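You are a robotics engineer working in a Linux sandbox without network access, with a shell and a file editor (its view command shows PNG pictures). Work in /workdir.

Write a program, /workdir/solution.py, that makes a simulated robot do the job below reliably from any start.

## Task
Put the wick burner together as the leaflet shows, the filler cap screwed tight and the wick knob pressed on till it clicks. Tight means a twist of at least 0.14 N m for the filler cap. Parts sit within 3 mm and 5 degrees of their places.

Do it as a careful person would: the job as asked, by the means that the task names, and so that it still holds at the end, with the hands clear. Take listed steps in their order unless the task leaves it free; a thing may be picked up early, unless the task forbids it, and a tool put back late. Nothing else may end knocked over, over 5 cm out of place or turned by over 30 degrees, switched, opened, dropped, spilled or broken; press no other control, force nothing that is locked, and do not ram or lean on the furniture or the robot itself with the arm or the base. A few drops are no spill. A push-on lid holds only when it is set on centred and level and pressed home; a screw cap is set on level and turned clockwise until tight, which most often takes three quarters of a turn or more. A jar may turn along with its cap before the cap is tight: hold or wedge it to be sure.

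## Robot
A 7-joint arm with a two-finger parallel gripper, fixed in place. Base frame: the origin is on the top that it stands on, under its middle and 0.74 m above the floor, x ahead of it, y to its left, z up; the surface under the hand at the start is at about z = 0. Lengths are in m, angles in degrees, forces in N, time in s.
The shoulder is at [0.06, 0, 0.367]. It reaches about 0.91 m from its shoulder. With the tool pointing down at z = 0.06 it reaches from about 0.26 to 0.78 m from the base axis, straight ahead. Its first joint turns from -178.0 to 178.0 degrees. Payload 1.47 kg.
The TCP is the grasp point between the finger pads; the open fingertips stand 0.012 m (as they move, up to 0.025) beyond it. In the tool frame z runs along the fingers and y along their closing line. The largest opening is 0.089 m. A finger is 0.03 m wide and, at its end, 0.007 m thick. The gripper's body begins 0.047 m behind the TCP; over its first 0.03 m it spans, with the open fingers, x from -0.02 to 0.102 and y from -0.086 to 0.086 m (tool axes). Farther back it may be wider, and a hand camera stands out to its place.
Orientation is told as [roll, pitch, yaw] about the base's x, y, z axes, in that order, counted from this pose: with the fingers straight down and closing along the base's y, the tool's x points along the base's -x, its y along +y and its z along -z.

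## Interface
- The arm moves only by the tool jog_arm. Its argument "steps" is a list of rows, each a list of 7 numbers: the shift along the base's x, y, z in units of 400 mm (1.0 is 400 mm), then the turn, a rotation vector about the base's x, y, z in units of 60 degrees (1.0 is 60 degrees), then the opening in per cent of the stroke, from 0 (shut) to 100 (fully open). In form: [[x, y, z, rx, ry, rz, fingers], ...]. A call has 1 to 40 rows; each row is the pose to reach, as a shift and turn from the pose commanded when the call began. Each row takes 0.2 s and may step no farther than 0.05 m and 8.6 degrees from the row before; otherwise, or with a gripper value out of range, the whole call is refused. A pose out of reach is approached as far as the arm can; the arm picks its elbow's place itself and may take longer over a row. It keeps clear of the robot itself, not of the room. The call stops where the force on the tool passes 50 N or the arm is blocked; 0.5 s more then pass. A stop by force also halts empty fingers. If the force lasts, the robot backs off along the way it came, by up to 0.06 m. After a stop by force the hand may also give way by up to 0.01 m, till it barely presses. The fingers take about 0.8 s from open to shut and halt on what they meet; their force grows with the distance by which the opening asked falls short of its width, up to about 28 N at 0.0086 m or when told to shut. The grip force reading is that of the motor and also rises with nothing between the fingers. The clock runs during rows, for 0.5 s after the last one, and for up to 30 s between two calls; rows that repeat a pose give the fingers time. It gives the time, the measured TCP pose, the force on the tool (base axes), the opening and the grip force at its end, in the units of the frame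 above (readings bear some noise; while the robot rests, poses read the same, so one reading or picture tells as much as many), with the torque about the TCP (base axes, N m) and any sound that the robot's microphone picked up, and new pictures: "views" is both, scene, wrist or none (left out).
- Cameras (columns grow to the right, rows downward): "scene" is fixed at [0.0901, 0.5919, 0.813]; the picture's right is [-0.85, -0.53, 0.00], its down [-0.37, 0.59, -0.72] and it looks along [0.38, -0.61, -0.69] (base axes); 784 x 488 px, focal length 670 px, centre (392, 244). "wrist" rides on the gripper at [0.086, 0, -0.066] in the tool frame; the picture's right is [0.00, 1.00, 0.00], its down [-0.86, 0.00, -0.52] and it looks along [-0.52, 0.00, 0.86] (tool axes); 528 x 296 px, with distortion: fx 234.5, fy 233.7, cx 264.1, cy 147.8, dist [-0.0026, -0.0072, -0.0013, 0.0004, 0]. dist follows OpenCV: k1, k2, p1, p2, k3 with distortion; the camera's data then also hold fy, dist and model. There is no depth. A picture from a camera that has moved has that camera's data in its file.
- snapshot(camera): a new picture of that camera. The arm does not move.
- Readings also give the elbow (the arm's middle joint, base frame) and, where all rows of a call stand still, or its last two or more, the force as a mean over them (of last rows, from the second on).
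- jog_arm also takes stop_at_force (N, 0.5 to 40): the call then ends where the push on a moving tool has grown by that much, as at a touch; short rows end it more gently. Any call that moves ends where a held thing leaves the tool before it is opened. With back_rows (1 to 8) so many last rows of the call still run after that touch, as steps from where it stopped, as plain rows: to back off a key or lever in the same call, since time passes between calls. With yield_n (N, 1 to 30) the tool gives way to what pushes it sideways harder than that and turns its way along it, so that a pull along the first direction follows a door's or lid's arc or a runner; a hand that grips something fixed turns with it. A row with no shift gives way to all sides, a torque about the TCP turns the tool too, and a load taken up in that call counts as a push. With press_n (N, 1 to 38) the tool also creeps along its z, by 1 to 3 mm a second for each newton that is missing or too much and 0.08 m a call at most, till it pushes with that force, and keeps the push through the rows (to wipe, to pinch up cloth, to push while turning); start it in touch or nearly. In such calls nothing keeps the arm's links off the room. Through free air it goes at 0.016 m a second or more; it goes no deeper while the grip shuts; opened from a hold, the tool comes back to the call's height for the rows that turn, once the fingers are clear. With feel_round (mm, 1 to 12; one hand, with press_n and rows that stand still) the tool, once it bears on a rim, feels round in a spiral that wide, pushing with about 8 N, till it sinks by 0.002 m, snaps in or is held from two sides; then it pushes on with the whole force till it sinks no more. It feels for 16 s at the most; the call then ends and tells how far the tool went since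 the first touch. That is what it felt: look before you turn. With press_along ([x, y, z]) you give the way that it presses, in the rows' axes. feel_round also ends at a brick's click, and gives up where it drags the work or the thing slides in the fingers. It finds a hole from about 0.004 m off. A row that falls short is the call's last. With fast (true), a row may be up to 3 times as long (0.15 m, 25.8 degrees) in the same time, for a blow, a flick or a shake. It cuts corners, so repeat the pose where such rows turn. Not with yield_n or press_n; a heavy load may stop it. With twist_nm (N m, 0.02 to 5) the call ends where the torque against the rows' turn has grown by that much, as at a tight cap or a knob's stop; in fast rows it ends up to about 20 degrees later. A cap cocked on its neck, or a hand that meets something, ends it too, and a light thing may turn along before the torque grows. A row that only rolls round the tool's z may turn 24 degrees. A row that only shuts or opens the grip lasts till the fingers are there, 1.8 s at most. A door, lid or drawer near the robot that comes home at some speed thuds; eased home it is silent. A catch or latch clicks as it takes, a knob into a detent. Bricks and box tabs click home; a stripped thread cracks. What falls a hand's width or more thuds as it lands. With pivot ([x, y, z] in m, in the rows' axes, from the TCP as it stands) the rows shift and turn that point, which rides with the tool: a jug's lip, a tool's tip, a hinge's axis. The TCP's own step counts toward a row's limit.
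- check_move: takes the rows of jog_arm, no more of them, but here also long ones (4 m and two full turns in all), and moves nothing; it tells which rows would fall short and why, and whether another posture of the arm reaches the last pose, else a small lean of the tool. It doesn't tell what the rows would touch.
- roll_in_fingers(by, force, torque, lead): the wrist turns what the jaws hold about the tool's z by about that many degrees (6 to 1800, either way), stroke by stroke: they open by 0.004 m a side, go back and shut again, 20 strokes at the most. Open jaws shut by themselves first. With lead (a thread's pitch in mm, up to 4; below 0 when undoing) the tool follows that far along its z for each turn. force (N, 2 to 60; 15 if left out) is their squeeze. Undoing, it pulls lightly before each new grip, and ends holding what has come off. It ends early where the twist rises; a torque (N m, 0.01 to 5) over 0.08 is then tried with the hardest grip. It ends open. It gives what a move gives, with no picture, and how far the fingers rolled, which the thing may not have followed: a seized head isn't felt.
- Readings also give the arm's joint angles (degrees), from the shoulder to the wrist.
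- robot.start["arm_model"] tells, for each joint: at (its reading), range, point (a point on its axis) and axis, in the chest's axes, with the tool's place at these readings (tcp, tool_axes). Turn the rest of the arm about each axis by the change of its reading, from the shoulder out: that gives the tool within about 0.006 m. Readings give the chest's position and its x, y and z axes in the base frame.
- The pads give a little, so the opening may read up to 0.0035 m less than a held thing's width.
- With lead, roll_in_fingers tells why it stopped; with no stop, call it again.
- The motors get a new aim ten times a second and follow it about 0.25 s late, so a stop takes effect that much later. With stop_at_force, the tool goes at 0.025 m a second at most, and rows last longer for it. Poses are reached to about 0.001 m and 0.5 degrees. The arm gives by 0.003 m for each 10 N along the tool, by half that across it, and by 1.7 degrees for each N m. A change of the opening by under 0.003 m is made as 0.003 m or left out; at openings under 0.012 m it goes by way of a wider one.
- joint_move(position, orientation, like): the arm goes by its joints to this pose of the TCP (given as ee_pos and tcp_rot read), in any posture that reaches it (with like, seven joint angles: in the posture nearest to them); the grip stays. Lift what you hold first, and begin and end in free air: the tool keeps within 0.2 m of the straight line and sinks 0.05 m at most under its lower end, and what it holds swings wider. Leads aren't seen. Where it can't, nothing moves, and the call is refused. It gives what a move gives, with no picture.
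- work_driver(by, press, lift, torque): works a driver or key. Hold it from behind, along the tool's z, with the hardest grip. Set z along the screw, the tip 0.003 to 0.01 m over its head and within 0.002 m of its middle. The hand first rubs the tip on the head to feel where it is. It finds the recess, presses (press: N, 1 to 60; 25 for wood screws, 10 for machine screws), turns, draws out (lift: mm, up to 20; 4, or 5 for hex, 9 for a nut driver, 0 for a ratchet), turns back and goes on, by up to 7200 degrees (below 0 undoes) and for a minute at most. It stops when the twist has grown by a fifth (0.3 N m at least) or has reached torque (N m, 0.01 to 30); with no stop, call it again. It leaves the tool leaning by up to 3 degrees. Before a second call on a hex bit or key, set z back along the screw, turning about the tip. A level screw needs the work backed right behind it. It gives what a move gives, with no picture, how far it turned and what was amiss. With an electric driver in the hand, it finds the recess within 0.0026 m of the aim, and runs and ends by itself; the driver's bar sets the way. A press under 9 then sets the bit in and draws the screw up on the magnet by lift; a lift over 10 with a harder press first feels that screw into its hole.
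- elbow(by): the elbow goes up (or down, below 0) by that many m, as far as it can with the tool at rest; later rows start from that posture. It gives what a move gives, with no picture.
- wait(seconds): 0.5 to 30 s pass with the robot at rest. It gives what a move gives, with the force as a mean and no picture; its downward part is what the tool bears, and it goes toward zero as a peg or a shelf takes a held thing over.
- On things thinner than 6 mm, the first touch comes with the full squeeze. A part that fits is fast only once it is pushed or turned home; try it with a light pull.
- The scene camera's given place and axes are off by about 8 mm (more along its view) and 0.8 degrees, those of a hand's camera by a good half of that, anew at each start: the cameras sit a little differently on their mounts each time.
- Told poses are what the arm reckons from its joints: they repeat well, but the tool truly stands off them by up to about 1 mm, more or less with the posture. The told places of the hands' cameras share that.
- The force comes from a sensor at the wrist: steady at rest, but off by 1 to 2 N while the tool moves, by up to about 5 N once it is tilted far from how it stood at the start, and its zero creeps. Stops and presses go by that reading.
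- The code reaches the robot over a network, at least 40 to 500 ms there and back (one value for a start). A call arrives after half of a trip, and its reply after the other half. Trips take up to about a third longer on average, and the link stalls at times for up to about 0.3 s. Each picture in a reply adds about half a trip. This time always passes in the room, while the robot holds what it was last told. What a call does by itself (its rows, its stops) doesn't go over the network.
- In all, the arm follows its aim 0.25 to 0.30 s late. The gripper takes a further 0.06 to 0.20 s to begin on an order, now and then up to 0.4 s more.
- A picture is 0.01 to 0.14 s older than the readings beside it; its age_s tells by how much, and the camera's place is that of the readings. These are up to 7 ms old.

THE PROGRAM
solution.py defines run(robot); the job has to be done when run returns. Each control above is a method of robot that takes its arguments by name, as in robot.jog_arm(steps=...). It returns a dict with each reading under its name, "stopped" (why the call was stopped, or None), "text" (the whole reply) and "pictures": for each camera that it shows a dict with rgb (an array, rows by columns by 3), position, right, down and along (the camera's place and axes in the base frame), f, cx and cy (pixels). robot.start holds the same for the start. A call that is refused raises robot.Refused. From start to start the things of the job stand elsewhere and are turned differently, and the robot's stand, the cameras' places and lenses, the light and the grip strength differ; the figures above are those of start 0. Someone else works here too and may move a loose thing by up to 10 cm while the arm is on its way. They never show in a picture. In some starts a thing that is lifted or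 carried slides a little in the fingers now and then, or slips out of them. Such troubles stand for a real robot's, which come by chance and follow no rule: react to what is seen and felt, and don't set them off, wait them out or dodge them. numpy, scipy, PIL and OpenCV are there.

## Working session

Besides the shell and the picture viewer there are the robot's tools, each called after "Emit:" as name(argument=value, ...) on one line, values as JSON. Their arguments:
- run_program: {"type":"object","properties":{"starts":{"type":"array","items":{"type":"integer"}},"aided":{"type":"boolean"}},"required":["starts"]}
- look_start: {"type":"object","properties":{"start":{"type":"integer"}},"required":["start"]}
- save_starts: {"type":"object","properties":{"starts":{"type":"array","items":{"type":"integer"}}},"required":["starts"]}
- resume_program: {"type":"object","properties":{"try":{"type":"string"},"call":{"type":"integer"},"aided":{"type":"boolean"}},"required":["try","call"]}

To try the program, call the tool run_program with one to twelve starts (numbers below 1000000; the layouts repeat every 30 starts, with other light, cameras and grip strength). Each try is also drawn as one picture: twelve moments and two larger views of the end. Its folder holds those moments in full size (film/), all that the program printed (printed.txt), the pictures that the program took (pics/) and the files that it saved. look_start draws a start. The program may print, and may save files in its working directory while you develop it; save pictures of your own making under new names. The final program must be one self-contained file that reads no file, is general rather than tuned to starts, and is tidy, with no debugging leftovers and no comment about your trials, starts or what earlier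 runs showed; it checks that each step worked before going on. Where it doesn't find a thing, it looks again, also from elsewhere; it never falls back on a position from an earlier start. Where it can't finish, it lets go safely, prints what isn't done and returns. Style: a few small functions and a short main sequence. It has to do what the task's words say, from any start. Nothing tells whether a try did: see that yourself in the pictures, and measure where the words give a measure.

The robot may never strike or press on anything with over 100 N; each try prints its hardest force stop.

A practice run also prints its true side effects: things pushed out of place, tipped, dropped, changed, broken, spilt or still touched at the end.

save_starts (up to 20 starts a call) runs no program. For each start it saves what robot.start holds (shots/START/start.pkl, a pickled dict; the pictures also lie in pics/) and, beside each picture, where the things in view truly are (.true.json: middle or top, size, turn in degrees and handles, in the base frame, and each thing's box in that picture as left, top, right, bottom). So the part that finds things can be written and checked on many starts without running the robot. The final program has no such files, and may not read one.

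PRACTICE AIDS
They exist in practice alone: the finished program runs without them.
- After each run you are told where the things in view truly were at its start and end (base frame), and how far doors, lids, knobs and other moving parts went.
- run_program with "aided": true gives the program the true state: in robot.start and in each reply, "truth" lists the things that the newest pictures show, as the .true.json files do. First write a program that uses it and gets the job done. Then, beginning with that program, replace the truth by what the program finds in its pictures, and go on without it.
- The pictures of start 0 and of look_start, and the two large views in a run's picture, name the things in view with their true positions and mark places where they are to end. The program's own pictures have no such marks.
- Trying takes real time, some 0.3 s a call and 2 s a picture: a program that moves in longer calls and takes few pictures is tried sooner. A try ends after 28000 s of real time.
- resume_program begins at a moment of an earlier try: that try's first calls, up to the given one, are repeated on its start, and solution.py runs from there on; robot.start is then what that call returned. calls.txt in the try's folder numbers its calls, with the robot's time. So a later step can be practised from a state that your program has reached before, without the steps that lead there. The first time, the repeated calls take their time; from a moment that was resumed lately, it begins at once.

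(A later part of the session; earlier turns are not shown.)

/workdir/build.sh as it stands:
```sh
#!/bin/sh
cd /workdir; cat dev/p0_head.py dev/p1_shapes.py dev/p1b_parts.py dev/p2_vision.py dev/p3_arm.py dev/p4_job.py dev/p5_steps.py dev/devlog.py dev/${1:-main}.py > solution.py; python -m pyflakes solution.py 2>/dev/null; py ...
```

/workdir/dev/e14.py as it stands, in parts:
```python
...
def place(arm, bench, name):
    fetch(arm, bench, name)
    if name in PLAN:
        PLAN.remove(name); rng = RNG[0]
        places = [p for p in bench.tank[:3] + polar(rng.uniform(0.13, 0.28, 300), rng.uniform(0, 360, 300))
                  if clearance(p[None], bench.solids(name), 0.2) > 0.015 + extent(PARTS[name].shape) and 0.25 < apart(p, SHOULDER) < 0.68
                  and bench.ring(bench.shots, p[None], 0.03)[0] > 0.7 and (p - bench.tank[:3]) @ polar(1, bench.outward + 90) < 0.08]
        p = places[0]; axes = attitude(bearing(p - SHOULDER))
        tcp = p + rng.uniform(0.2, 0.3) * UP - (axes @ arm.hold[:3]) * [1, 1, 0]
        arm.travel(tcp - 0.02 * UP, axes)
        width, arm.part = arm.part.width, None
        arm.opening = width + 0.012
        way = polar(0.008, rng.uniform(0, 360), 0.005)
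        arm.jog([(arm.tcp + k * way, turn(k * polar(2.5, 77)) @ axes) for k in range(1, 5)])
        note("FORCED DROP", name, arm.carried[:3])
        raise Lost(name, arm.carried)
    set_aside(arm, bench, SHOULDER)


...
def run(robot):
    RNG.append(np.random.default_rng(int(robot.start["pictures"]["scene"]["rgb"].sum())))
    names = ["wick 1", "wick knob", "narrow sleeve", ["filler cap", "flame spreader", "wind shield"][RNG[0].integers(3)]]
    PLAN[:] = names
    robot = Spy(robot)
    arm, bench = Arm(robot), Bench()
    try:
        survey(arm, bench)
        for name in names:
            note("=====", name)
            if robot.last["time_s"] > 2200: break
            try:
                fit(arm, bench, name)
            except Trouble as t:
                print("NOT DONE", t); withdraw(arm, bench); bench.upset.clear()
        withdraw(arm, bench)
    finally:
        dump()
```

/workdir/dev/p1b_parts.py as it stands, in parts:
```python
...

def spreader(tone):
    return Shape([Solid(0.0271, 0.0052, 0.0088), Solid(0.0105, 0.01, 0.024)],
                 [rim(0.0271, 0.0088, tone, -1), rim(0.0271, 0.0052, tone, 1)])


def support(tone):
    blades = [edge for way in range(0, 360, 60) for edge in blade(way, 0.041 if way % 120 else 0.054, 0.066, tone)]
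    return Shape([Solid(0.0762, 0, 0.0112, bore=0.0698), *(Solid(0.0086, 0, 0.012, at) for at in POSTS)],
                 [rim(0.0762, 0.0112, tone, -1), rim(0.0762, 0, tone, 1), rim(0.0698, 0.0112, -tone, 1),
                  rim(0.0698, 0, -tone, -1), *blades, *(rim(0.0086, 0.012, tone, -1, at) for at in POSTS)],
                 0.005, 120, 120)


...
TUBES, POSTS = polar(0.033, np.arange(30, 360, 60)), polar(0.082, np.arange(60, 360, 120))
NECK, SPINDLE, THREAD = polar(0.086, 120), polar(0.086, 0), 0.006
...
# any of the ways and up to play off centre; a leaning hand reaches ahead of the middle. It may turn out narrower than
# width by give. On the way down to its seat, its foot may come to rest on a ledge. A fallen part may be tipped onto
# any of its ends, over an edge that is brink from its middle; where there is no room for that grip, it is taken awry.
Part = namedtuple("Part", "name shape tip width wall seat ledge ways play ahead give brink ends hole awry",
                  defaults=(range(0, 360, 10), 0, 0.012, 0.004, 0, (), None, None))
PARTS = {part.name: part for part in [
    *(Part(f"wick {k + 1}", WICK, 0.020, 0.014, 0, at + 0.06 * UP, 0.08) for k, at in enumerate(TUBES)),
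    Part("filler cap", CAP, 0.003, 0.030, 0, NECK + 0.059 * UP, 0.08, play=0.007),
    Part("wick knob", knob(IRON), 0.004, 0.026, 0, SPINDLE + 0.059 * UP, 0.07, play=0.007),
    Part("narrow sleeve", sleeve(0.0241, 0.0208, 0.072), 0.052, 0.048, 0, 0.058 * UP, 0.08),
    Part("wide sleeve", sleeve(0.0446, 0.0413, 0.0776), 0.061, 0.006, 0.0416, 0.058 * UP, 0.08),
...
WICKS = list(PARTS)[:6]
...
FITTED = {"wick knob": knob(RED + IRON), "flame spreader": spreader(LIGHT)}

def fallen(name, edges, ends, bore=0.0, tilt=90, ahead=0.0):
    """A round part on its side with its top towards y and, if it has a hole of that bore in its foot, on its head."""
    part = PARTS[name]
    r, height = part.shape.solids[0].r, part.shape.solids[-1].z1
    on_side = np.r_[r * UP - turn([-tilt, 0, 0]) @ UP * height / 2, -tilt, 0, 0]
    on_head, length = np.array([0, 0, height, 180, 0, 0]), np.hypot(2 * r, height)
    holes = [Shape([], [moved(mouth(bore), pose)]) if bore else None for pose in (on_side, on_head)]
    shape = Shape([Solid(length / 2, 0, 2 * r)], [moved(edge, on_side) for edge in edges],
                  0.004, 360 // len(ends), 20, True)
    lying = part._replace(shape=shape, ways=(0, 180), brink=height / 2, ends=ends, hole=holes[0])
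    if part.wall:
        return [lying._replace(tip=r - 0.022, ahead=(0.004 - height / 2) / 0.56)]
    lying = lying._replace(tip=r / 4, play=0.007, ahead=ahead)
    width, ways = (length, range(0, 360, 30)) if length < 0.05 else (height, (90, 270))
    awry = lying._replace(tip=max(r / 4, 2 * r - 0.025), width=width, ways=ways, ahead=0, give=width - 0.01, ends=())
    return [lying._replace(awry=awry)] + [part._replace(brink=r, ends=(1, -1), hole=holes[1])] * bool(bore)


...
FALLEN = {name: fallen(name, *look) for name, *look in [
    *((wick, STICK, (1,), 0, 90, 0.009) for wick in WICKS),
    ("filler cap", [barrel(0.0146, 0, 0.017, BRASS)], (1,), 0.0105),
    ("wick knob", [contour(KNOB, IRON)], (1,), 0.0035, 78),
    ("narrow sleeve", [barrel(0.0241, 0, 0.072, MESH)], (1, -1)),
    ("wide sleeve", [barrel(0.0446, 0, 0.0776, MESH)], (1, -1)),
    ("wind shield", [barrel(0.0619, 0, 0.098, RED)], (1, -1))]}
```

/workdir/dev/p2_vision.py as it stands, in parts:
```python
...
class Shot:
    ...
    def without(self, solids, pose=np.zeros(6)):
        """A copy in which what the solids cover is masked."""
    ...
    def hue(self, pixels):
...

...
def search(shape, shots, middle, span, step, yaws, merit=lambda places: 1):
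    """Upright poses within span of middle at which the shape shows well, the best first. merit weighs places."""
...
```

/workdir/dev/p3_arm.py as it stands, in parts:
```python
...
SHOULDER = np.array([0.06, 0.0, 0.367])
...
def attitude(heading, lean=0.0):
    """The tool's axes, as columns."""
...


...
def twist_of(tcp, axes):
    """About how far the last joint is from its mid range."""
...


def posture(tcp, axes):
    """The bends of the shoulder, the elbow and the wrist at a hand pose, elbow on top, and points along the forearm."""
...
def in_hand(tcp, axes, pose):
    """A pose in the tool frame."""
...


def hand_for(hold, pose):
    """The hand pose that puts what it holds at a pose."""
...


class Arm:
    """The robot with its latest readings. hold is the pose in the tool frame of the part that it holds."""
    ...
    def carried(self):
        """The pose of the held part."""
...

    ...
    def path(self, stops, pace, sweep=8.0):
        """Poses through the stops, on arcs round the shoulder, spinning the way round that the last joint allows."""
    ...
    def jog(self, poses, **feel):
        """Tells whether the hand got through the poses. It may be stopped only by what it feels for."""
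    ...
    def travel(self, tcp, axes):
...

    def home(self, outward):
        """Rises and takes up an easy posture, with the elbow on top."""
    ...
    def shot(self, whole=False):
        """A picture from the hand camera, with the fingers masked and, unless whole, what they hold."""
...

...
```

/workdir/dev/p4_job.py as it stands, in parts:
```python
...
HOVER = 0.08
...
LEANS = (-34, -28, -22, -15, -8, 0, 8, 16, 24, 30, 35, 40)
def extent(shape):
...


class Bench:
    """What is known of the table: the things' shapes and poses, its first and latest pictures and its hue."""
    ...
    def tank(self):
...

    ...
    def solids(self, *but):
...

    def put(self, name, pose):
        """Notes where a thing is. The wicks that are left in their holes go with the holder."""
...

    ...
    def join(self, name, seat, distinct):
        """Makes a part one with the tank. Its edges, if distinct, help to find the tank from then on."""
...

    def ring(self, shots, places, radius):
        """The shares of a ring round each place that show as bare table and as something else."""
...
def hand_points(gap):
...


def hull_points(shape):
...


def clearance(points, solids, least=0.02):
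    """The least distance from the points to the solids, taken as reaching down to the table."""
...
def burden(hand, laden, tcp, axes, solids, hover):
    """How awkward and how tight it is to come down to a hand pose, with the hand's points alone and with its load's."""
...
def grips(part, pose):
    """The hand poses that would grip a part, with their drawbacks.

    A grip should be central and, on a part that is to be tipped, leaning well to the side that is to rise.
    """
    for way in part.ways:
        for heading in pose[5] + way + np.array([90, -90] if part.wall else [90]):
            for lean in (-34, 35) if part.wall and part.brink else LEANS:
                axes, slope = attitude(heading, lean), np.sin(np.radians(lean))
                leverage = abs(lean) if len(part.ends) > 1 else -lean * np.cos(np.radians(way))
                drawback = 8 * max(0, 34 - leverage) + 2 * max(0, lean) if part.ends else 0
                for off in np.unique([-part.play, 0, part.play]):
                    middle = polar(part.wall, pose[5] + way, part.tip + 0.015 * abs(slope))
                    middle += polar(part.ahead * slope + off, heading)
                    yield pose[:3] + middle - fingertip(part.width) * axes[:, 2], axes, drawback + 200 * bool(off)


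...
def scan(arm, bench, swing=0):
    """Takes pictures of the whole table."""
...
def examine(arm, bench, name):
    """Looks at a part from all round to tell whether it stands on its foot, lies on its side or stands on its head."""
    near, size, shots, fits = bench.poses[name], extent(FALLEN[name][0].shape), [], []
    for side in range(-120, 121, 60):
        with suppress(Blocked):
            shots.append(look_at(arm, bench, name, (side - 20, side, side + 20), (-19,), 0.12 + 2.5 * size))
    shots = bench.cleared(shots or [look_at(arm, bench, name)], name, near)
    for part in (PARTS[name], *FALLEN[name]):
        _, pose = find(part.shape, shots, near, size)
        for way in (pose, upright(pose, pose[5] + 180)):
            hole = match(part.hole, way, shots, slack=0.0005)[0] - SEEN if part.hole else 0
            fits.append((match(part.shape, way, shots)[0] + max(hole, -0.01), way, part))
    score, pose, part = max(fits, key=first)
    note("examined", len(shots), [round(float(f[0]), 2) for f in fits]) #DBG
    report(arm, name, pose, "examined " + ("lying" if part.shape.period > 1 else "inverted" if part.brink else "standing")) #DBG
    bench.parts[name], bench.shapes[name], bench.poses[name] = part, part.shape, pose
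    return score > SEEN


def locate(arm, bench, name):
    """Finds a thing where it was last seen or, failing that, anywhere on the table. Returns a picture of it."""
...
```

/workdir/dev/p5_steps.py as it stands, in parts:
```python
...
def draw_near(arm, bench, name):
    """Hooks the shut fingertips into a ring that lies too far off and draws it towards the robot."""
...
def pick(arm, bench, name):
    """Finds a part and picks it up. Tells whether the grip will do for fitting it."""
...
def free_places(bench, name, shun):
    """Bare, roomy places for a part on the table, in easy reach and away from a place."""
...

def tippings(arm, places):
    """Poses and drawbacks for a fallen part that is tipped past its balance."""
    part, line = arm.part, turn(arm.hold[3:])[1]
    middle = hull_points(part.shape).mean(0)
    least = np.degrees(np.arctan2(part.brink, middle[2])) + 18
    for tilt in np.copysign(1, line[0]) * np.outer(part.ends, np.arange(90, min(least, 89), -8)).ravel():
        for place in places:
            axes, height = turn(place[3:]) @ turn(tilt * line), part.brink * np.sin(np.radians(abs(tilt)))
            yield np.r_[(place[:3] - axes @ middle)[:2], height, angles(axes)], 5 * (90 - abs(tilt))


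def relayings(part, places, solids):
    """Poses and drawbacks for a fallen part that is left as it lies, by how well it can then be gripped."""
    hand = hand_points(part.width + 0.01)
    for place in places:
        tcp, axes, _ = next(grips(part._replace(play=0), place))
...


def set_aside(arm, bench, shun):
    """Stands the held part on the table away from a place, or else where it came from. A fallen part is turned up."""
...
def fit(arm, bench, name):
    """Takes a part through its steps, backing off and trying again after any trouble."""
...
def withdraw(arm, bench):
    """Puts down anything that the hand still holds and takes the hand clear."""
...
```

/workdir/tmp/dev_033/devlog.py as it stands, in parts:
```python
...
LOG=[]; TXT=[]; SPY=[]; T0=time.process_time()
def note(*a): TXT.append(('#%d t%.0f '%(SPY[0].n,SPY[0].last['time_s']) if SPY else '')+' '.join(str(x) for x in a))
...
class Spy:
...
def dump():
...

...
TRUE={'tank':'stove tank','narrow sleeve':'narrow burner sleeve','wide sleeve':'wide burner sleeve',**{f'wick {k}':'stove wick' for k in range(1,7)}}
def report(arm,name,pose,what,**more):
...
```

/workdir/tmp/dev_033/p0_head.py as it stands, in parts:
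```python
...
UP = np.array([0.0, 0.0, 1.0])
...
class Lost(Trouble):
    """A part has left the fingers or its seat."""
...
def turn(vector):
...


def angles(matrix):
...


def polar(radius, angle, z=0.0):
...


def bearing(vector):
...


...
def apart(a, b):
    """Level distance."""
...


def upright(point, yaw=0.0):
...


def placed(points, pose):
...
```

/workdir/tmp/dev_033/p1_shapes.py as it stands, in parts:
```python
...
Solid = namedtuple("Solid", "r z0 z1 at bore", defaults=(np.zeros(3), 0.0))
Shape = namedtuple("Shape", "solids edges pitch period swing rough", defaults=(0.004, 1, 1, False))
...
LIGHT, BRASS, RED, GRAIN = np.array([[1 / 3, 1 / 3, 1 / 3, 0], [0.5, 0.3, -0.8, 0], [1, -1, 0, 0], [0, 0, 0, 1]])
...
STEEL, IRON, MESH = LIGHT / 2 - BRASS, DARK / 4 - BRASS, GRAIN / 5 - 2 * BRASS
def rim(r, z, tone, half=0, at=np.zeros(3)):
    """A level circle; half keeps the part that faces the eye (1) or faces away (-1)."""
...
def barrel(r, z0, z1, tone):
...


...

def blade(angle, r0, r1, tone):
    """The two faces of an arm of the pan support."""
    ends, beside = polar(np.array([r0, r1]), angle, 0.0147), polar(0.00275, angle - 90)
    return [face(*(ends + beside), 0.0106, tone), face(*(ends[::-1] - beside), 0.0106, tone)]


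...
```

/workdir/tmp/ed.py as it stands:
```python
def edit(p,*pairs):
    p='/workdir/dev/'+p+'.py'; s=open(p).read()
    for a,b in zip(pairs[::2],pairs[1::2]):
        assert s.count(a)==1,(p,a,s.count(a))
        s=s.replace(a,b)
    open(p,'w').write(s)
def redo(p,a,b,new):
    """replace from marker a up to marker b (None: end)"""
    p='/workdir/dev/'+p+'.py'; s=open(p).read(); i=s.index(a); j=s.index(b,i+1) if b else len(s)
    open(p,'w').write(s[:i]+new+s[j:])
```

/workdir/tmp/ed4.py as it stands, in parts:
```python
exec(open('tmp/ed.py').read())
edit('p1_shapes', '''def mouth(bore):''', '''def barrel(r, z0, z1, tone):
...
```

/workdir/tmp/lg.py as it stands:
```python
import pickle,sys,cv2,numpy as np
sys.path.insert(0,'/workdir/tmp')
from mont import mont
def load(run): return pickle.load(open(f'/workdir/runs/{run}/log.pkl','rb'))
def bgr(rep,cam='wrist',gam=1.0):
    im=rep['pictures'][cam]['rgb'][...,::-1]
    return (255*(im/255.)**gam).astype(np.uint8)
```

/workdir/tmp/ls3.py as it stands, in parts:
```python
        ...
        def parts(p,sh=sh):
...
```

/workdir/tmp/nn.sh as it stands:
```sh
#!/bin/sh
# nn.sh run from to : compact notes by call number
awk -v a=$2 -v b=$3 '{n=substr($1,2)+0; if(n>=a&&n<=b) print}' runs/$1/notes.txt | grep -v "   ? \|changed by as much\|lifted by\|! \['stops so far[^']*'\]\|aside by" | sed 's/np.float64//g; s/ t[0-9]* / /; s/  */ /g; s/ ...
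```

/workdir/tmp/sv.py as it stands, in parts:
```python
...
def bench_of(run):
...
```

```bash
cd /workdir && cp -r dev tmp/dev_035 && python - <<'E'
exec(open('tmp/ed.py').read())
edit('p1b_parts','''def spreader(tone):
    return Shape([Solid(0.0271, 0.0052, 0.0088), Solid(0.0105, 0.01, 0.024)],
                 [rim(0.0271, 0.0088, tone, -1), rim(0.0271, 0.0052, tone, 1)])


def support(tone):
    blades = [edge for way in range(0, 360, 60) for edge in blade(way, 0.041 if way % 120 else 0.054, 0.066, tone)]
    return Shape([Solid(0.0762, 0, 0.0112, bore=0.0698), *(Solid(0.0086, 0, 0.012, at) for at in POSTS)],
                 [rim(0.0762, 0.0112, tone, -1), rim(0.0762, 0, tone, 1), rim(0.0698, 0.0112, -tone, 1),
                  rim(0.0698, 0, -tone, -1), *blades, *(rim(0.0086, 0.012, tone, -1, at) for at in POSTS)],
                 0.005, 120, 120)
''','''def spreader(tone, z=0.0052):
    return Shape([Solid(0.0271, z, z + 0.0036), Solid(0.0105, 0.01, 0.024)],
                 [rim(0.0271, z + 0.0036, tone, -1), rim(0.0271, z, tone, 1)])


def support(tone, z=0.0):
    top = z + 0.0112
    blades = [edge for way in range(0, 360, 60) for edge in blade(way, 0.041 if way % 120 else 0.054, 0.0147 - z, tone)]
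    return Shape([Solid(0.0762, z, top, bore=0.0698), *(Solid(0.0086, z, top, at) for at in POSTS)],
                 [rim(0.0762, top, tone, -1), rim(0.0762, z, tone, 1), rim(0.0698, top, -tone, 1),
                  rim(0.0698, z, -tone, -1), *blades, *(rim(0.0086, top + 0.0008, tone, -1, at) for at in POSTS)],
                 0.005, 120, 120)
''',
'''# width by give. On the way down to its seat, its foot may come to rest on a ledge. A fallen part may be tipped onto
# any of its ends, over an edge that is brink from its middle; where there is no room for that grip, it is taken awry.
Part = namedtuple("Part", "name shape tip width wall seat ledge ways play ahead give brink ends hole awry",
                  defaults=(range(0, 360, 10), 0, 0.012, 0.004, 0, (), None, None))''',
'''# width by give. On the way down to its seat, its foot may come to rest on a ledge. A fallen part may be tipped to any
# of its ends by any of the tilts, over an edge that is brink from its middle; with no room for that, it is taken awry.
Part = namedtuple("Part", "name shape tip width wall seat ledge ways play ahead give brink ends tilts hole awry",
                  defaults=(range(0, 360, 10), 0, 0.012, 0.004, 0, (), (), None, None))''',
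'''def fallen(name, edges''','''def tippable(part, brink, height, ends=(1, -1), **changes):
    """A fallen part whose weight is at that height. It is tipped onto its next face, or at least past its balance."""
    least = np.degrees(np.arctan2(brink, height)) + 18
    return part._replace(brink=brink, ends=ends, tilts=np.arange(90, min(least, 89), -8), **changes)


def overturned(name, shape, brink, **grip):
    """A flat part on its head. It is tipped past the vertical."""
    return [PARTS[name]._replace(shape=shape, brink=brink, ends=(1, -1), tilts=(124, 116, 108), **grip)]


def fallen(name, edges''',
'''    lying = part._replace(shape=shape, ways=(0, 180), brink=height / 2, ends=ends, hole=holes[0])''',
'''    lying = tippable(part, height / 2, r, ends, shape=shape, ways=(0, 180), hole=holes[0])''',
'''[part._replace(brink=r, ends=(1, -1), hole=holes[1])] * bool(bore)''','''[tippable(part, r, height / 2, hole=holes[1])] * bool(bore)''',
'''    ("wind shield", [barrel(0.0619, 0, 0.098, RED)], (1, -1))]}''','''    ("wind shield", [barrel(0.0619, 0, 0.098, RED)], (1, -1))]}
FALLEN["flame spreader"] = overturned("flame spreader", spreader(IRON, 0.0152), 0.0271, tip=0.003, width=0.054)
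FALLEN["pan support"] = overturned("pan support", support(2 * IRON, 0.0141), 0.08)''')
edit('p1_shapes','''def blade(angle, r0, r1, tone):''','''def blade(angle, r, z, tone):''','polar(np.array([r0, r1]), angle, 0.0147)','polar(np.array([r, 0.066]), angle, z)')
redo('p5_steps','def tippings(','def relayings','''def tippings(arm, places):
    """Poses and drawbacks for a fallen part that is tipped past its balance."""
    part, line = arm.part, turn(arm.hold[3:])[1]
    middle = hull_points(part.shape).mean(0)
    for tilt in np.copysign(1, line[0]) * np.outer(part.ends, part.tilts).ravel():
        cosine, sine, _ = polar(1, abs(tilt))
        height = part.brink * sine + max(0, -cosine) * middle[2]
        for place in places:
            axes = turn(place[3:]) @ turn(tilt * line)
            yield np.r_[(place[:3] - axes @ middle)[:2], height, angles(axes)], 5 * (part.tilts[0] - abs(tilt))


''')
E
./build.sh; cat tmp/tp.py
```

```text
# offline: tipping plans on all layouts
import sys; sys.path.insert(0,'/workdir/tmp')
from sv import *
import time,json
def choose(options,gap,solids,hover,laden=None):
    hand=hand_points(gap); laden=hand if laden is None else np.vstack([hand,laden])
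    R=[(burden(hand,laden,t,a,solids,hover)+d,k) for k,(t,a,d) in enumerate(options)]
    R=sorted(r for r in R if r[0]<np.inf); return R
class A: pass
for d in sorted(glob.glob('/workdir/runs/02[56]_*'))[int(sys.argv[1])::4]:
    run=d.split('/')[-1]; b,T,L,m=bench_of(run); out=[]
    for o in [*PARTS,'wick holder']:
        on=TRUE.get(o,o)
        if o not in WICKS and on in T: b.put(o,upright([*T[on][0]['centre'][:2],0],T[on][0]['yaw'] if o=='wick holder' else 0))
    for name in ('wick 1','filler cap','wick knob','narrow sleeve'):
        t0=time.time(); part=FALLEN[name][0]; b.parts[name],b.shapes[name]=part,part.shape
        places=[upright(at,y) for at in free_places(b,name,SHOULDER) for y in range(0,360,20)]; S=b.solids(name)
        rel=sorted(relayings(part,places,S),key=lambda e:e[1]); p,c=rel[0]
        G=list(grips(part,p)); R=choose(G,part.width+.01,S,HOVER)
        t,a,dr=G[R[0][1]]; arm=A(); arm.part=part; arm.hold=in_hand(t,a,p)
        O=list(tippings(arm,places)); R2=choose([(*hand_for(arm.hold,q+upright(.002*UP)),dd) for q,dd in O],part.width+.006,S,HOVER,placed(hull_points(part.shape),arm.hold))
        t2,a2=hand_for(arm.hold,O[R2[0][1]][0]) if R2 else (t,a)
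        out.append('%s: %d relay, grip %.0f, %d tips %.0f/%.0f r%.2f %.0fs'%(name[-6:],sum(c<1500 for _,c in rel),np.degrees(np.arcsin(a[2,0])),len(R2),np.degrees(np.arcsin(a2[2,0])),twist_of(t2,a2),apart(t2,SHOULDER),time.time()-t0))
        b.poses.pop(name); b.shapes[name]=PARTS[name].shape
    print(run[9:],int(run[9:])%30,' | '.join(out),flush=True)
```

```bash
cd /workdir && cat > tmp/tp2.py <<'E'
import sys; sys.path.insert(0,'/workdir/tmp')
from sv import *
import time,json
def choose(options,gap,solids,hover,laden=None):
    hand=hand_points(gap); laden=hand if laden is None else np.vstack([hand,laden])
    R=[(burden(hand,laden,t,a,solids,hover)+d,k) for k,(t,a,d) in enumerate(options)]
    R=sorted(r for r in R if r[0]<np.inf); return R
class A: pass
for d in sorted(glob.glob('/workdir/runs/02[56]_*'))[int(sys.argv[1])::6]:
    run=d.split('/')[-1]; b,T,L,m=bench_of(run); out=[]
    for o in ['wind shield','pan support','flame spreader','wick holder']:
        on=TRUE.get(o,o)
        if on in T: b.put(o,upright([*T[on][0]['centre'][:2],0],T[on][0]['yaw'] if o=='wick holder' else 0))
    for name in ('flame spreader','pan support'):
        if name=='pan support': b.poses.pop('wind shield',0)
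        t0=time.time(); part=FALLEN[name][0]; b.parts[name],b.shapes[name]=part,part.shape
        if len(sys.argv)>2 and name=='flame spreader': part=eval('part._replace(%s)'%sys.argv[2])
        places=[upright(at,y) for at in free_places(b,name,SHOULDER) for y in range(0,360,20)]; S=b.solids(name)
        rel=sorted(relayings(part,places,S),key=lambda e:e[1]); p,c=rel[0]
        G=list(grips(part,p)); R=choose(G,part.width+.01,S,HOVER)
        t,a,dr=G[R[0][1]]; arm=A(); arm.part=part; arm.hold=in_hand(t,a,p)
        O=list(tippings(arm,places)); R2=choose([(*hand_for(arm.hold,q+upright(.002*UP)),dd) for q,dd in O],part.width+.006,S,HOVER,placed(hull_points(part.shape),arm.hold))
        t2,a2=hand_for(arm.hold,O[R2[0][1]][0]) if R2 else (t,a)
        out.append('%s: %d pl %d relay, grip %.0f, %d tips %.0f/%.0f r%.2f z%.3f %s %.0fs'%(name[-6:],len(places)/18,sum(c<1500 for _,c in rel),np.degrees(np.arcsin(a[2,0])),len(R2),np.degrees(np.arcsin(a2[2,0])),twist_of(t2,a2),apart(t2,SHOULDER),t2[2],np.round(posture(t2,a2)[0]),time.time()-t0))
        b.poses.pop(name,0); b.shapes[name]=PARTS[name].shape
    print(run[9:],int(run[9:])%30,' | '.join(out),flush=True)
E
python tmp/tp2.py 0 > tmp/o0 2>&1 & python tmp/tp2.py 3 "brink=0.037" > tmp/o1 2>&1; wait; cat tmp/o0 tmp/o1
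```

```text
61 1 reader: 39 pl 108 relay, grip -34, 0 tips -34/3 r0.37 z0.030 [ 40. 116.  58.] 7s | upport: 13 pl 10 relay, grip -34, 8 tips 90/-68 r0.66 z0.065 [109.  36.  77.] 2s
76 16 reader: 55 pl 83 relay, grip -34, 0 tips -34/0 r0.46 z0.030 [52. 91. 71.] 8s | upport: 22 pl 17 relay, grip -34, 8 tips 74/25 r0.66 z0.079 [ 72. 101.  68.] 3s
101 11 reader: 39 pl 48 relay, grip -34, 0 tips -34/37 r0.57 z0.030 [69. 59. 80.] 5s | upport: 25 pl 19 relay, grip -34, 10 tips 90/-69 r0.66 z0.065 [110.  33.  77.] 3s
90 0 reader: 37 pl 43 relay, grip -34, 0 tips -34/37 r0.57 z0.030 [70. 58. 81.] 5s | upport: 27 pl 20 relay, grip -34, 21 tips 90/-67 r0.66 z0.065 [108.  37.  77.] 4s
69 9 reader: 36 pl 56 relay, grip -34, 20 tips 74/-34 r0.71 z0.037 [86. 77. 60.] 5s | upport: 24 pl 19 relay, grip -34, 16 tips 90/-67 r0.66 z0.065 [108.  37.  77.] 3s
82 22 reader: 42 pl 105 relay, grip -34, 8 tips 74/23 r0.71 z0.037 [84. 81. 61.] 8s | upport: 32 pl 25 relay, grip -34, 55 tips 90/11 r0.62 z0.065 [87. 93. 90.] 6s
/workdir/tmp/tp2.py:24: RuntimeWarning: invalid value encountered in arcsin
  out.append('%s: %d pl %d relay, grip %.0f, %d tips %.0f/%.0f r%.2f z%.3f %s %.0fs'%(name[-6:],len(places)/18,sum(c<1500 for _,c in rel),np.degrees(np.arcsin(a[2,0])),len(R2),np.degrees(np.arcsin(a2[2,0])),twist_of(t2,a2),apart(t2,SHOULDER),t2[2],np.round(posture(t2,a2)[0]),time.time()-t0))
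104 14 reader: 44 pl 142 relay, grip -34, 60 tips 74/164 r0.34 z0.037 [ 69.  79. 105.] 8s | upport: 20 pl 60 relay, grip -34, 23 tips nan/138 r0.42 z0.065 [ 80.  62. 117.] 3s
95 5 reader: 39 pl 66 relay, grip -34, 17 tips 74/-24 r0.62 z0.037 [ 78. 103.  75.] 6s | upport: 24 pl 18 relay, grip -34, 13 tips 90/-67 r0.66 z0.065 [108.  38.  77.] 3s
```

```bash
cd /workdir && python - <<'E'
exec(open('tmp/ed.py').read())
edit('p1b_parts','tilts=(124, 116, 108)','tilts=(118, 110)','spreader(IRON, 0.0152), 0.0271, tip=0.003, width=0.054)','spreader(IRON, 0.0152), 0.034, tip=0.003, width=0.054, ahead=0)')
E
cat > dev/e16_body.py <<'E'


real_fetch = fetch
TRIES = {"flame spreader": 3, "pan support": 1}


def fetch(arm, bench, name):
    if name == "pan support" and TRIES[name]:
        TRIES[name] = 0
        locate(arm, bench, name)
        if apart(bench.poses[name], SHOULDER) > 0.73:
            draw_near(arm, bench, name)
        bench.parts[name] = FALLEN[name][0]._replace(shape=PARTS[name].shape)
    real_fetch(arm, bench, name)
    if name == "flame spreader" and TRIES[name] and not any("inverted" in t for t in TXT):
        TRIES[name] -= 1; rng = np.random.default_rng(arm.robot.n)
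        places = [p for p in bench.tank[:3] + polar(rng.uniform(0.13, 0.28, 900), rng.uniform(0, 360, 900))
                  if clearance(p[None], bench.solids(name), 0.2) > 0.03 + extent(PARTS[name].shape) and 0.25 < apart(p, SHOULDER) < 0.68
                  and bench.ring(bench.shots, p[None], 0.05)[0] > 0.7 and (p - bench.tank[:3]) @ polar(1, bench.outward + 90) < 0.05]
        p = places[0]; axes = attitude(bearing(p - SHOULDER))
        tcp = p + rng.uniform(0.2, 0.3) * UP - (axes @ arm.hold[:3]) * [1, 1, 0]
        arm.travel(tcp - 0.02 * UP, axes)
        width, arm.part = arm.part.width, None
        arm.opening = width + 0.012
        way = polar(0.008, rng.uniform(0, 360), 0.005)
        arm.jog([(arm.tcp + k * way, turn(k * polar(2.5, 77)) @ axes) for k in range(1, 5)])
        note("FORCED DROP", name, arm.carried[:3])
        raise Lost(name, arm.carried)


def run(robot):
    robot = Spy(robot)
    arm, bench = Arm(robot), Bench()
    arm.mount[:] = MOUNT; arm.opening = 0.02
    try:
        for name, pose in POSES.items():
            bench.put(name, np.array(pose))
        left = list(PARTS)
        while left[0] != FROM:
            name = left.pop(0); bench.poses[name] = bench.tank; bench.holes.pop(name, 0)
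            bench.join(name, upright(PARTS[name].seat - (THREAD * UP if name == "filler cap" else 0)), name not in FITTED)
        arm.home(bench.outward)
        scan(arm, bench)
        LOG.append(("mount", arm.mount.copy()))
        bench.hue = np.array(HUE)
        bench.before = [shot.without(bench.solids()) for shot in bench.shots]
        for name in left:
            note("=====", name)
            try:
                fit(arm, bench, name)
            except Trouble as t:
                print("NOT DONE", t); withdraw(arm, bench); bench.upset.clear()
        withdraw(arm, bench)
    finally:
        dump()
E
cat > tmp/mk16.py <<'E'
# usage: mk16.py run "part name" [body] -> builds a program that goes on from that part; prints the call to resume at
import sys,os; sys.path.insert(0,'/workdir/tmp')
os.system('/workdir/build.sh')
from sv import *
run,FROM=sys.argv[1:3]; b,T,L,mount=bench_of(run)
call=int(re.search(r'#(\d+) t\d+ ===== '+FROM,open(f'/workdir/runs/{run}/notes.txt').read())[1])
P={}
for t,r in L:
    if isinstance(r,dict) and r.get('call',0)<=call:
        for name,what,pose,more in r.get('est',[]):
            if name in('tank','leaflet','wick holder') or name in PARTS and name not in WICKS:
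                if 'by ' not in what: P[name]=np.round(pose,4).tolist()
open('/workdir/dev/e16.py','w').write(f'\nMOUNT={mount.round(5).tolist()}\nPOSES={P}\nHUE={b.hue.round(4).tolist()}\nFROM={FROM!r}\n'+open('/workdir/dev/%s_body.py'%(sys.argv[3:] or ['e16'])[0]).read())
os.system('/workdir/build.sh e16'); print('resume',run,'at',call)
E
python tmp/mk16.py 033_start145 "flame spreader"; awk 'length>120 && !/#DBG/' dev/p*.py
```

```text
resume 033_start145 at 533
```

Emit:
resume_program(try="033_start145", call=533, aided=true)

```text
start 145: the program ran to its end; ended at 1354 s after 241 calls; force stops 0; side effects: ws spreader was dropped, not set down; picture: runs/038_start145/film.png
truly, at the start (base frame, m): stove tank middle [0.51, -0.058, 0.086], turned -176.0 degrees; stove wick middle [0.331, 0.012, 0.025], turned -174.0 degrees; stove wick middle [0.295, 0.008, 0.025], turned -174.0 degrees; stove wick middle [0.259, 0.004, 0.025], turned -174.0 degrees; stove wick middle [0.335, -0.024, 0.025], turned -174.0 degrees; stove wick middle [0.299, -0.028, 0.025], turned -174.0 degrees; stove wick middle [0.263, -0.032, 0.025], turned -174.0 degrees; narrow burner sleeve middle [0.707, 0.002, 0.036], turned 179.0 degrees; flame spreader middle [0.759, 0.082, 0.012], turned 148.0 degrees; wide burner sleeve middle [0.699, -0.095, 0.039], turned -178.0 degrees; wind shield middle [0.304, -0.148, 0.049], turned -171.0 degrees; pan support middle [0.85, -0.224, 0.013], turned -177.0 degrees; filler cap middle [0.791, -0.074, 0.009], turned 155.0 degrees; wick knob middle [0.19, 0.1, 0.011], turned -176.0 degrees; wick holder middle [0.297, -0.01, 0.011], turned -174.0 degrees; leaflet middle [0.46, -0.361, 0.133], turned 173.0 degrees
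truly, at the end (base frame, m): stove tank middle [0.508, -0.059, 0.086], turned -177.0 degrees; stove wick middle [0.49, -0.032, 0.081], turned -180.0 degrees; stove wick middle [0.526, -0.087, 0.081], turned -171.0 degrees; stove wick middle [0.541, -0.058, 0.081], turned 169.0 degrees; stove wick middle [0.523, -0.03, 0.081], turned 71.0 degrees; narrow burner sleeve middle [0.508, -0.06, 0.094], turned 99.0 degrees; flame spreader middle [0.509, -0.06, 0.135], turned 159.0 degrees; wide burner sleeve middle [0.508, -0.06, 0.097], turned -179.0 degrees; wind shield middle [0.509, -0.059, 0.101], turned -51.0 degrees; pan support middle [0.509, -0.066, 0.173], turned -177.0 degrees; wick knob middle [0.503, 0.026, 0.069], turned 123.0 degrees; wick holder middle [0.3, -0.008, 0.011], turned -175.0 degrees
flame spreader: the flame spreader has slipped away
flame spreader: the flame spreader has slipped away
flame spreader: the flame spreader has slipped away
pan support: it is out of reach
```

```bash
cd /workdir; sh tmp/nn.sh 038_start145 0 999 150 | grep -v "by grip\|sighted\|tank above" | cut -c1-150 | grep -v "chose.*lean -19\|scan" | head -90
```

```text
#12 ===== flame spreader
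#16 chose #0 of 18 twist -98 lean 0 room 20.0  [ 2. 53. -4. 44. 3. 84. 97.]
#17 flame spreader above 0.68 [0.759 0.081 0. ]  [-0.1 1.1 0. ] tilt 0 yaw 148.0 [ 0. 0. 94.] 
#20 chose #0 of 153 twist -3 lean 0 room 20.0  [ 2. 65. 10. 52. -9. 65. 6.]
#21 flame spreader look 0.70 drawback 0 width 21 [0.759 0.081 0. ]  [0.4 1.2 0. ] tilt 0 yaw 148.0 [ 0. 0. 94.] 
#24 gap 0.0195 [-0.1, 0.0, 0.6]
#30 ! ['out of reach, approached as far as the arm can: row 4 (row 4: the arm is stretched; short by 0.008 m and 2.0 degrees)', 'heard: thud']
#30 FORCED DROP flame spreader [ 0.6797 -0.2496 0.2092]
#30 TROUBLE flame spreader the flame spreader has slipped away
#31 flame spreader trouble [0.759 0.081 0. ]  [-146.6 -296.8 0. ] tilt 0 yaw 134.0 [ 0. 0. 94.] 
#35 chose #0 of 19 twist 68 lean 0 room 20.0  [-18. 58. 10. 35. -8. 88. -65.]
#36 flame spreader above 0.73 [ 0.612 -0.217 0. ]  [-0.1 1.1 0. ] tilt 0 yaw 134.0 [ 0. 0. 94.] 
#53 examined 4 [0.6, 0.6, 0.26, 0.25]
#53 flame spreader examined standing [ 0.612 -0.218 0. ]  [0.1 2.4 0. ] tilt 0 yaw 134.0 [ 0. 0. 274.] 
#61 chose #5 of 154 twist -14 lean 0 room 20.0  [-19. 39. -3. 97. 2. 44. 13.]
#62 flame spreader look 0.69 drawback 0 width 21 [ 0.612 -0.217 0. ]  [0.3 0.6 0. ] tilt 0 yaw 134.0 [ 0. 0. -86.] 
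#65 gap 0.0195 [0.4, -0.3, 0.9]
#70 ! ['out of reach, approached as far as the arm can: row 4 (row 4: the arm is stretched; short by 0.005 m and 1.0 degrees)', 'heard: thud']
#70 FORCED DROP flame spreader [ 0.7004 -0.1295 0.2548]
#70 TROUBLE flame spreader the flame spreader has slipped away
#71 flame spreader trouble [ 0.612 -0.217 0. ]  [118.3 76.6 0. ] tilt 0 yaw 164.0 [ 0. 0. -86.] 
#75 chose #0 of 22 twist 58 lean 0 room 20.0  [ -9. 56. 11. 37. -10. 87. -54.]
#76 flame spreader above 0.71 [ 0.73 -0.141 0. ]  [0.1 0.5 0. ] tilt 0 yaw 164.0 [ 0. 0. -86.] 
#94 examined 4 [0.58, 0.58, 0.22, 0.22]
#94 flame spreader examined standing [ 0.73 -0.142 0. ]  [0.3 2. 0. ] tilt 0 yaw 164.0 [ 0. 0. -86.] 
#97 chose #0 of 175 twist -4 lean 0 room 20.0  [-12. 58. -1. 64. 1. 59. 4.]
#98 flame spreader look 0.70 drawback 0 width 21 [ 0.729 -0.141 0. ]  [0.6 0.8 0. ] tilt 0 yaw 164.0 [ 0. 0. -86.] 
#101 gap 0.02 [0.1, 0.3, 0.4]
#106 ! ['heard: thud']
#106 FORCED DROP flame spreader [ 0.6664 -0.1627 0.2259]
#106 TROUBLE flame spreader the flame spreader has slipped away
#107 flame spreader trouble [ 0.729 -0.141 0. ]  [-73.4 57.8 0. ] tilt 0 yaw 168.0 [ 0. 0. -86.] 
#111 chose #0 of 24 twist -47 lean 0 room 20.0  [-17. 48. -7. 51. 6. 80. 45.]
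#112 flame spreader above 0.71 [ 0.656 -0.084 0. ]  [-0.1 0.7 0. ] tilt 0 yaw 168.0 [ 0. 0. -86.] 
#132 examined 5 [0.62, 0.62, 0.23, 0.23]
#132 flame spreader examined standing [ 0.655 -0.083 0. ]  [0.6 0.3 0. ] tilt 0 yaw 168.0 [ 0. 0. 94.] 
#135 chose #0 of 180 twist 12 lean 0 room 20.0  [-12. 40. 5. 95. -6. 45. -8.]
#136 flame spreader look 0.71 drawback 0 width 21 [ 0.656 -0.084 0. ]  [0.3 1.2 0. ] tilt 0 yaw 168.0 [ 0. 0. 94.] 
#139 gap 0.0195 [0.2, 0.3, 0.6]
#144 chose #0 of 10 twist -11 lean 0 room 20.0  [-22. 6. -5. 109. 0. 65. 11.]
#147 chose #0 of 31 twist 1 lean 0 room 9.4  [-12. 1. 4. 127. -0. 52. -1.]
#148 flame spreader hover by sight [ 0.509 -0.06 0.222]  [ 0. 0.8 -0.4] tilt 0 yaw 158.0 [-0.1 -0.1 83.6] 
#153 foot above seat -0.1 [0.0, 0.2, 0.6]
#157 flame spreader done 0.46 off 0.9 [ 0.508 -0.061 0.123]  [1.4 1.1 0. ] tilt 0 yaw 159.0 [ 0. 0. 93.2] 
#157 ===== wind shield
#160 chose #0 of 31 twist -5 lean 0 room 20.0  [-24. -18. -8. 140. -3. 57. 7.]
#161 wind shield above 0.78 [ 0.305 -0.149 0. ]  [-0.6 0.8 0. ] tilt 0 yaw -171.0 [ 0. 0. 94.] 
#163 chose #0 of 404 twist -86 lean 0 room 20.0  [-34. -9. 4. 153. 1. 36. 85.]
#164 wind shield look 0.81 drawback 0 width 5 [ 0.304 -0.149 0. ]  [-0.4 0.9 0. ] tilt 0 yaw -171.0 [ 0. 0. 94.] 
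#167 gap 0.0047 [0.3, -0.1, 0.2]
#173 chose #0 of 10 twist -10 lean 0 room 20.0  [-29. 10. 2. 94. -0. 76. 11.]
#176 chose #0 of 24 twist 4 lean 0 room 2.4  [-14. -0. 14. 128. 0. 52. -4.]
#177 wind shield hover by sight [ 0.507 -0.06 0.155]  [1.5 0.4 0.9] tilt 1 yaw -51.0 [ -0.4 0.2 -146.7] 
#182 foot above seat -2.5 [-0.4, -0.4, -1.5]
#186 wind shield done 0.77 off 1.2 [ 0.509 -0.06 0.052]  [-0.4 0.6 0. ] tilt 0 yaw -51.0 [ 0. 0. 93.4] 
#186 ===== pan support
#189 chose #0 of 6 twist 150 lean -15 room 20.0  [ -22. 35. 18. 84. -23. 51. -138.]
#190 pan support above 0.63 [ 0.849 -0.217 0. ]  [ 0.8 -6.6 0. ] tilt 0 yaw -177.0 [ 0. 0. 93.4] 
#193 chose #0 of 5 twist 22 lean 16 room 16.0  [-19. 75. 2. 44. 6. 46. -26.]
#196 drawn [-0.1363 0.0395 -0.0029] [0.8, 0.5, 0.3]
#202 chose #0 of 22 twist -76 lean 0 room 20.0  [-18. 55. -11. 40. 9. 86. 72.]
#203 pan support above 0.61 [ 0.715 -0.19 0. ]  [-0.1 -5.5 0. ] tilt 0 yaw 179.0 [ 0. 0. 89.7] 
#203 TROUBLE pan support it is out of reach
#204 pan support trouble [ 0.715 -0.19 0. ]  [-0.1 -5.5 0. ] tilt 0 yaw 179.0 [ 0. 0. 89.7] 
#208 chose #0 of 21 twist 92 lean 0 room 20.0  [-12. 46. 5. 55. -3. 79. -90.]
#209 pan support above 0.66 [ 0.715 -0.189 0. ]  [-0.1 -6.9 0. ] tilt 0 yaw 179.0 [ 0. 0. 89.5] 
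#213 examined 1 [0.61, 0.52, 0.31, 0.24]
#213 pan support examined lying [ 0.715 -0.19 0. ]  [-0. -5.7 0. ] tilt 0 yaw 179.0 [ 0. 0. 88.8] 
#216 chose #0 of 16 twist 10 lean 0 room 18.4  [ -7. 55. -6. 71. 6. 54. -13.]
#217 pan support look 0.51 drawback 0 width 26 [ 0.715 -0.19 0. ]  [-0.2 -5.8 0. ] tilt 0 yaw 179.0 [ 0. 0. 89.7] 
#220 gap 0.0255 [-0.1, 1.1, 0.9]
#226 chose #0 of 10 twist -11 lean 0 room 20.0  [-11. 6. -16. 111. 2. 64. 10.]
#229 chose #0 of 3 twist 3 lean 0 room 18.3  [ 3. -3. -3. 126. 0. 56. -4.]
#230 pan support hover by sight [ 0.507 -0.062 0.264]  [ 0.7 -5.3 0.4] tilt 0 yaw -177.0 [-0.3 -0.3 93.4] 
#235 foot above seat 0.6 [-2.0, -1.5, -2.0]
#239 pan support done 0.50 off 0.6 [ 0.508 -0.059 0.16 ]  [ 0.8 -6.5 0. ] tilt 0 yaw -177.0 [ 0. 0. 93.3] 
#241 cpu 25
```

```bash
cd /workdir && python - <<'E'
exec(open('tmp/ed.py').read())
edit('p1b_parts','''    return [PARTS[name]._replace(shape=shape, brink=brink, ends=(1, -1), tilts=(118, 110), **grip)]''',
'''    awry = PARTS[name]._replace(shape=shape, brink=brink, **grip)
    return [awry._replace(ends=(1, -1), tilts=(118, 110), awry=awry)]''')
edit('p4_job','if part.wall and part.brink else LEANS','if part.wall and part.ends else LEANS')
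s=open('dev/e16_body.py').read()
a=s.index('TRIES = '); b=s.index('def run(')
s=s[:a]+'''TRIES = {"flame spreader": 1, "pan support": 1}


def fetch(arm, bench, name):
    if TRIES.get(name):
        TRIES[name] = 0
        locate(arm, bench, name)
        if name == "pan support" and apart(bench.poses[name], SHOULDER) > 0.73:
            draw_near(arm, bench, name)
        more = dict(tip=0.012, width=0.021, ahead=0.012) if name == "flame spreader" else {}
        part = FALLEN[name][0]._replace(shape=PARTS[name].shape, **more)
        bench.parts[name] = part._replace(awry=part._replace(ends=(), awry=None))
        while bench.parts[name].shape is PARTS[name].shape and bench.parts[name].brink:
            arm.home(bench.outward); pick(arm, bench, name); pose0 = len(TXT)
            set_aside(arm, bench, SHOULDER)
            arm.robot.tag = "flipped"; arm.shot(); report(arm, name, bench.poses[name], "FLIPPED")
            if arm.robot.known[name][0]["tilt"] > 20: break
            bench.upset.discard(name); bench.put(name, LAST[0])
    real_fetch(arm, bench, name)


LAST = [None]
real_lower = lower


def lower(arm, pose, rise):
    LAST[0] = pose
    return real_lower(arm, pose, rise)


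'''+s[b:]
open('dev/e16_body.py','w').write(s)
E
python tmp/mk16.py 033_start145 "flame spreader"; cat > tmp/nq.sh <<'E'
#!/bin/sh
# compact notes without the routine looks
sh /workdir/tmp/nn.sh $1 ${2:-0} ${3:-9999} 170 | grep -v "by grip\|sighted\|tank above\|chose.*lean -19\|chose.*lean 0 room 20\|chose.*lean -\?15 room 20\|hardest press of base[^']*'\]" | sed 's/flame spreader/SPR/g; s/pan support/SUP/g; s/ yaw .*//; s/ 0\. \]/]/g; s/the commanded pose.*//' | cut -c1-${4:-130}
E
```

```text
resume 033_start145 at 533
```

Emit:
resume_program(try="033_start145", call=533, aided=true)

```text
start 145: the program ran to its end; ended at 3340 s after 1142 calls; force stops 0; side effects: none; picture: runs/039_start145/film.png
truly, at the start (base frame, m): stove tank middle [0.51, -0.058, 0.086], turned -176.0 degrees; stove wick middle [0.331, 0.012, 0.025], turned -174.0 degrees; stove wick middle [0.295, 0.008, 0.025], turned -174.0 degrees; stove wick middle [0.259, 0.004, 0.025], turned -174.0 degrees; stove wick middle [0.335, -0.024, 0.025], turned -174.0 degrees; stove wick middle [0.299, -0.028, 0.025], turned -174.0 degrees; stove wick middle [0.263, -0.032, 0.025], turned -174.0 degrees; narrow burner sleeve middle [0.707, 0.002, 0.036], turned 179.0 degrees; flame spreader middle [0.759, 0.082, 0.012], turned 148.0 degrees; wide burner sleeve middle [0.699, -0.095, 0.039], turned -178.0 degrees; wind shield middle [0.304, -0.148, 0.049], turned -171.0 degrees; pan support middle [0.85, -0.224, 0.013], turned -177.0 degrees; filler cap middle [0.791, -0.074, 0.009], turned 155.0 degrees; wick knob middle [0.19, 0.1, 0.011], turned -176.0 degrees; wick holder middle [0.297, -0.01, 0.011], turned -174.0 degrees; leaflet middle [0.46, -0.361, 0.133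], turned 173.0 degrees
truly, at the end (base frame, m): stove tank middle [0.508, -0.06, 0.086], turned -177.0 degrees; stove wick middle [0.475, -0.061, 0.081], turned 169.0 degrees; stove wick middle [0.541, -0.058, 0.081], turned 169.0 degrees; narrow burner sleeve middle [0.508, -0.06, 0.094], turned 99.0 degrees; flame spreader middle [0.508, -0.061, 0.135], turned 55.0 degrees; wide burner sleeve middle [0.508, -0.06, 0.097], turned -179.0 degrees; wind shield middle [0.509, -0.06, 0.101], turned -50.0 degrees; pan support middle [0.666, 0.014, 0.038], turned -95.0 degrees; filler cap middle [0.436, -0.107, 0.062], turned -5.0 degrees; wick knob middle [0.503, 0.026, 0.069], turned 123.0 degrees; wick holder middle [0.3, -0.008, 0.011], turned -175.0 degrees
flame spreader: the grip missed
pan support: the pan support is not to be seen
pan support: the pan support is not to be seen
pan support: the pan support is not to be seen
pan support: the pan support is not to be seen
pan support: the pan support is not to be seen
pan support: the pan support is not to be seen
pan support: the pan support is not to be seen
pan support: the pan support is not to be seen
NOT DONE the pan support could not be fitted
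```

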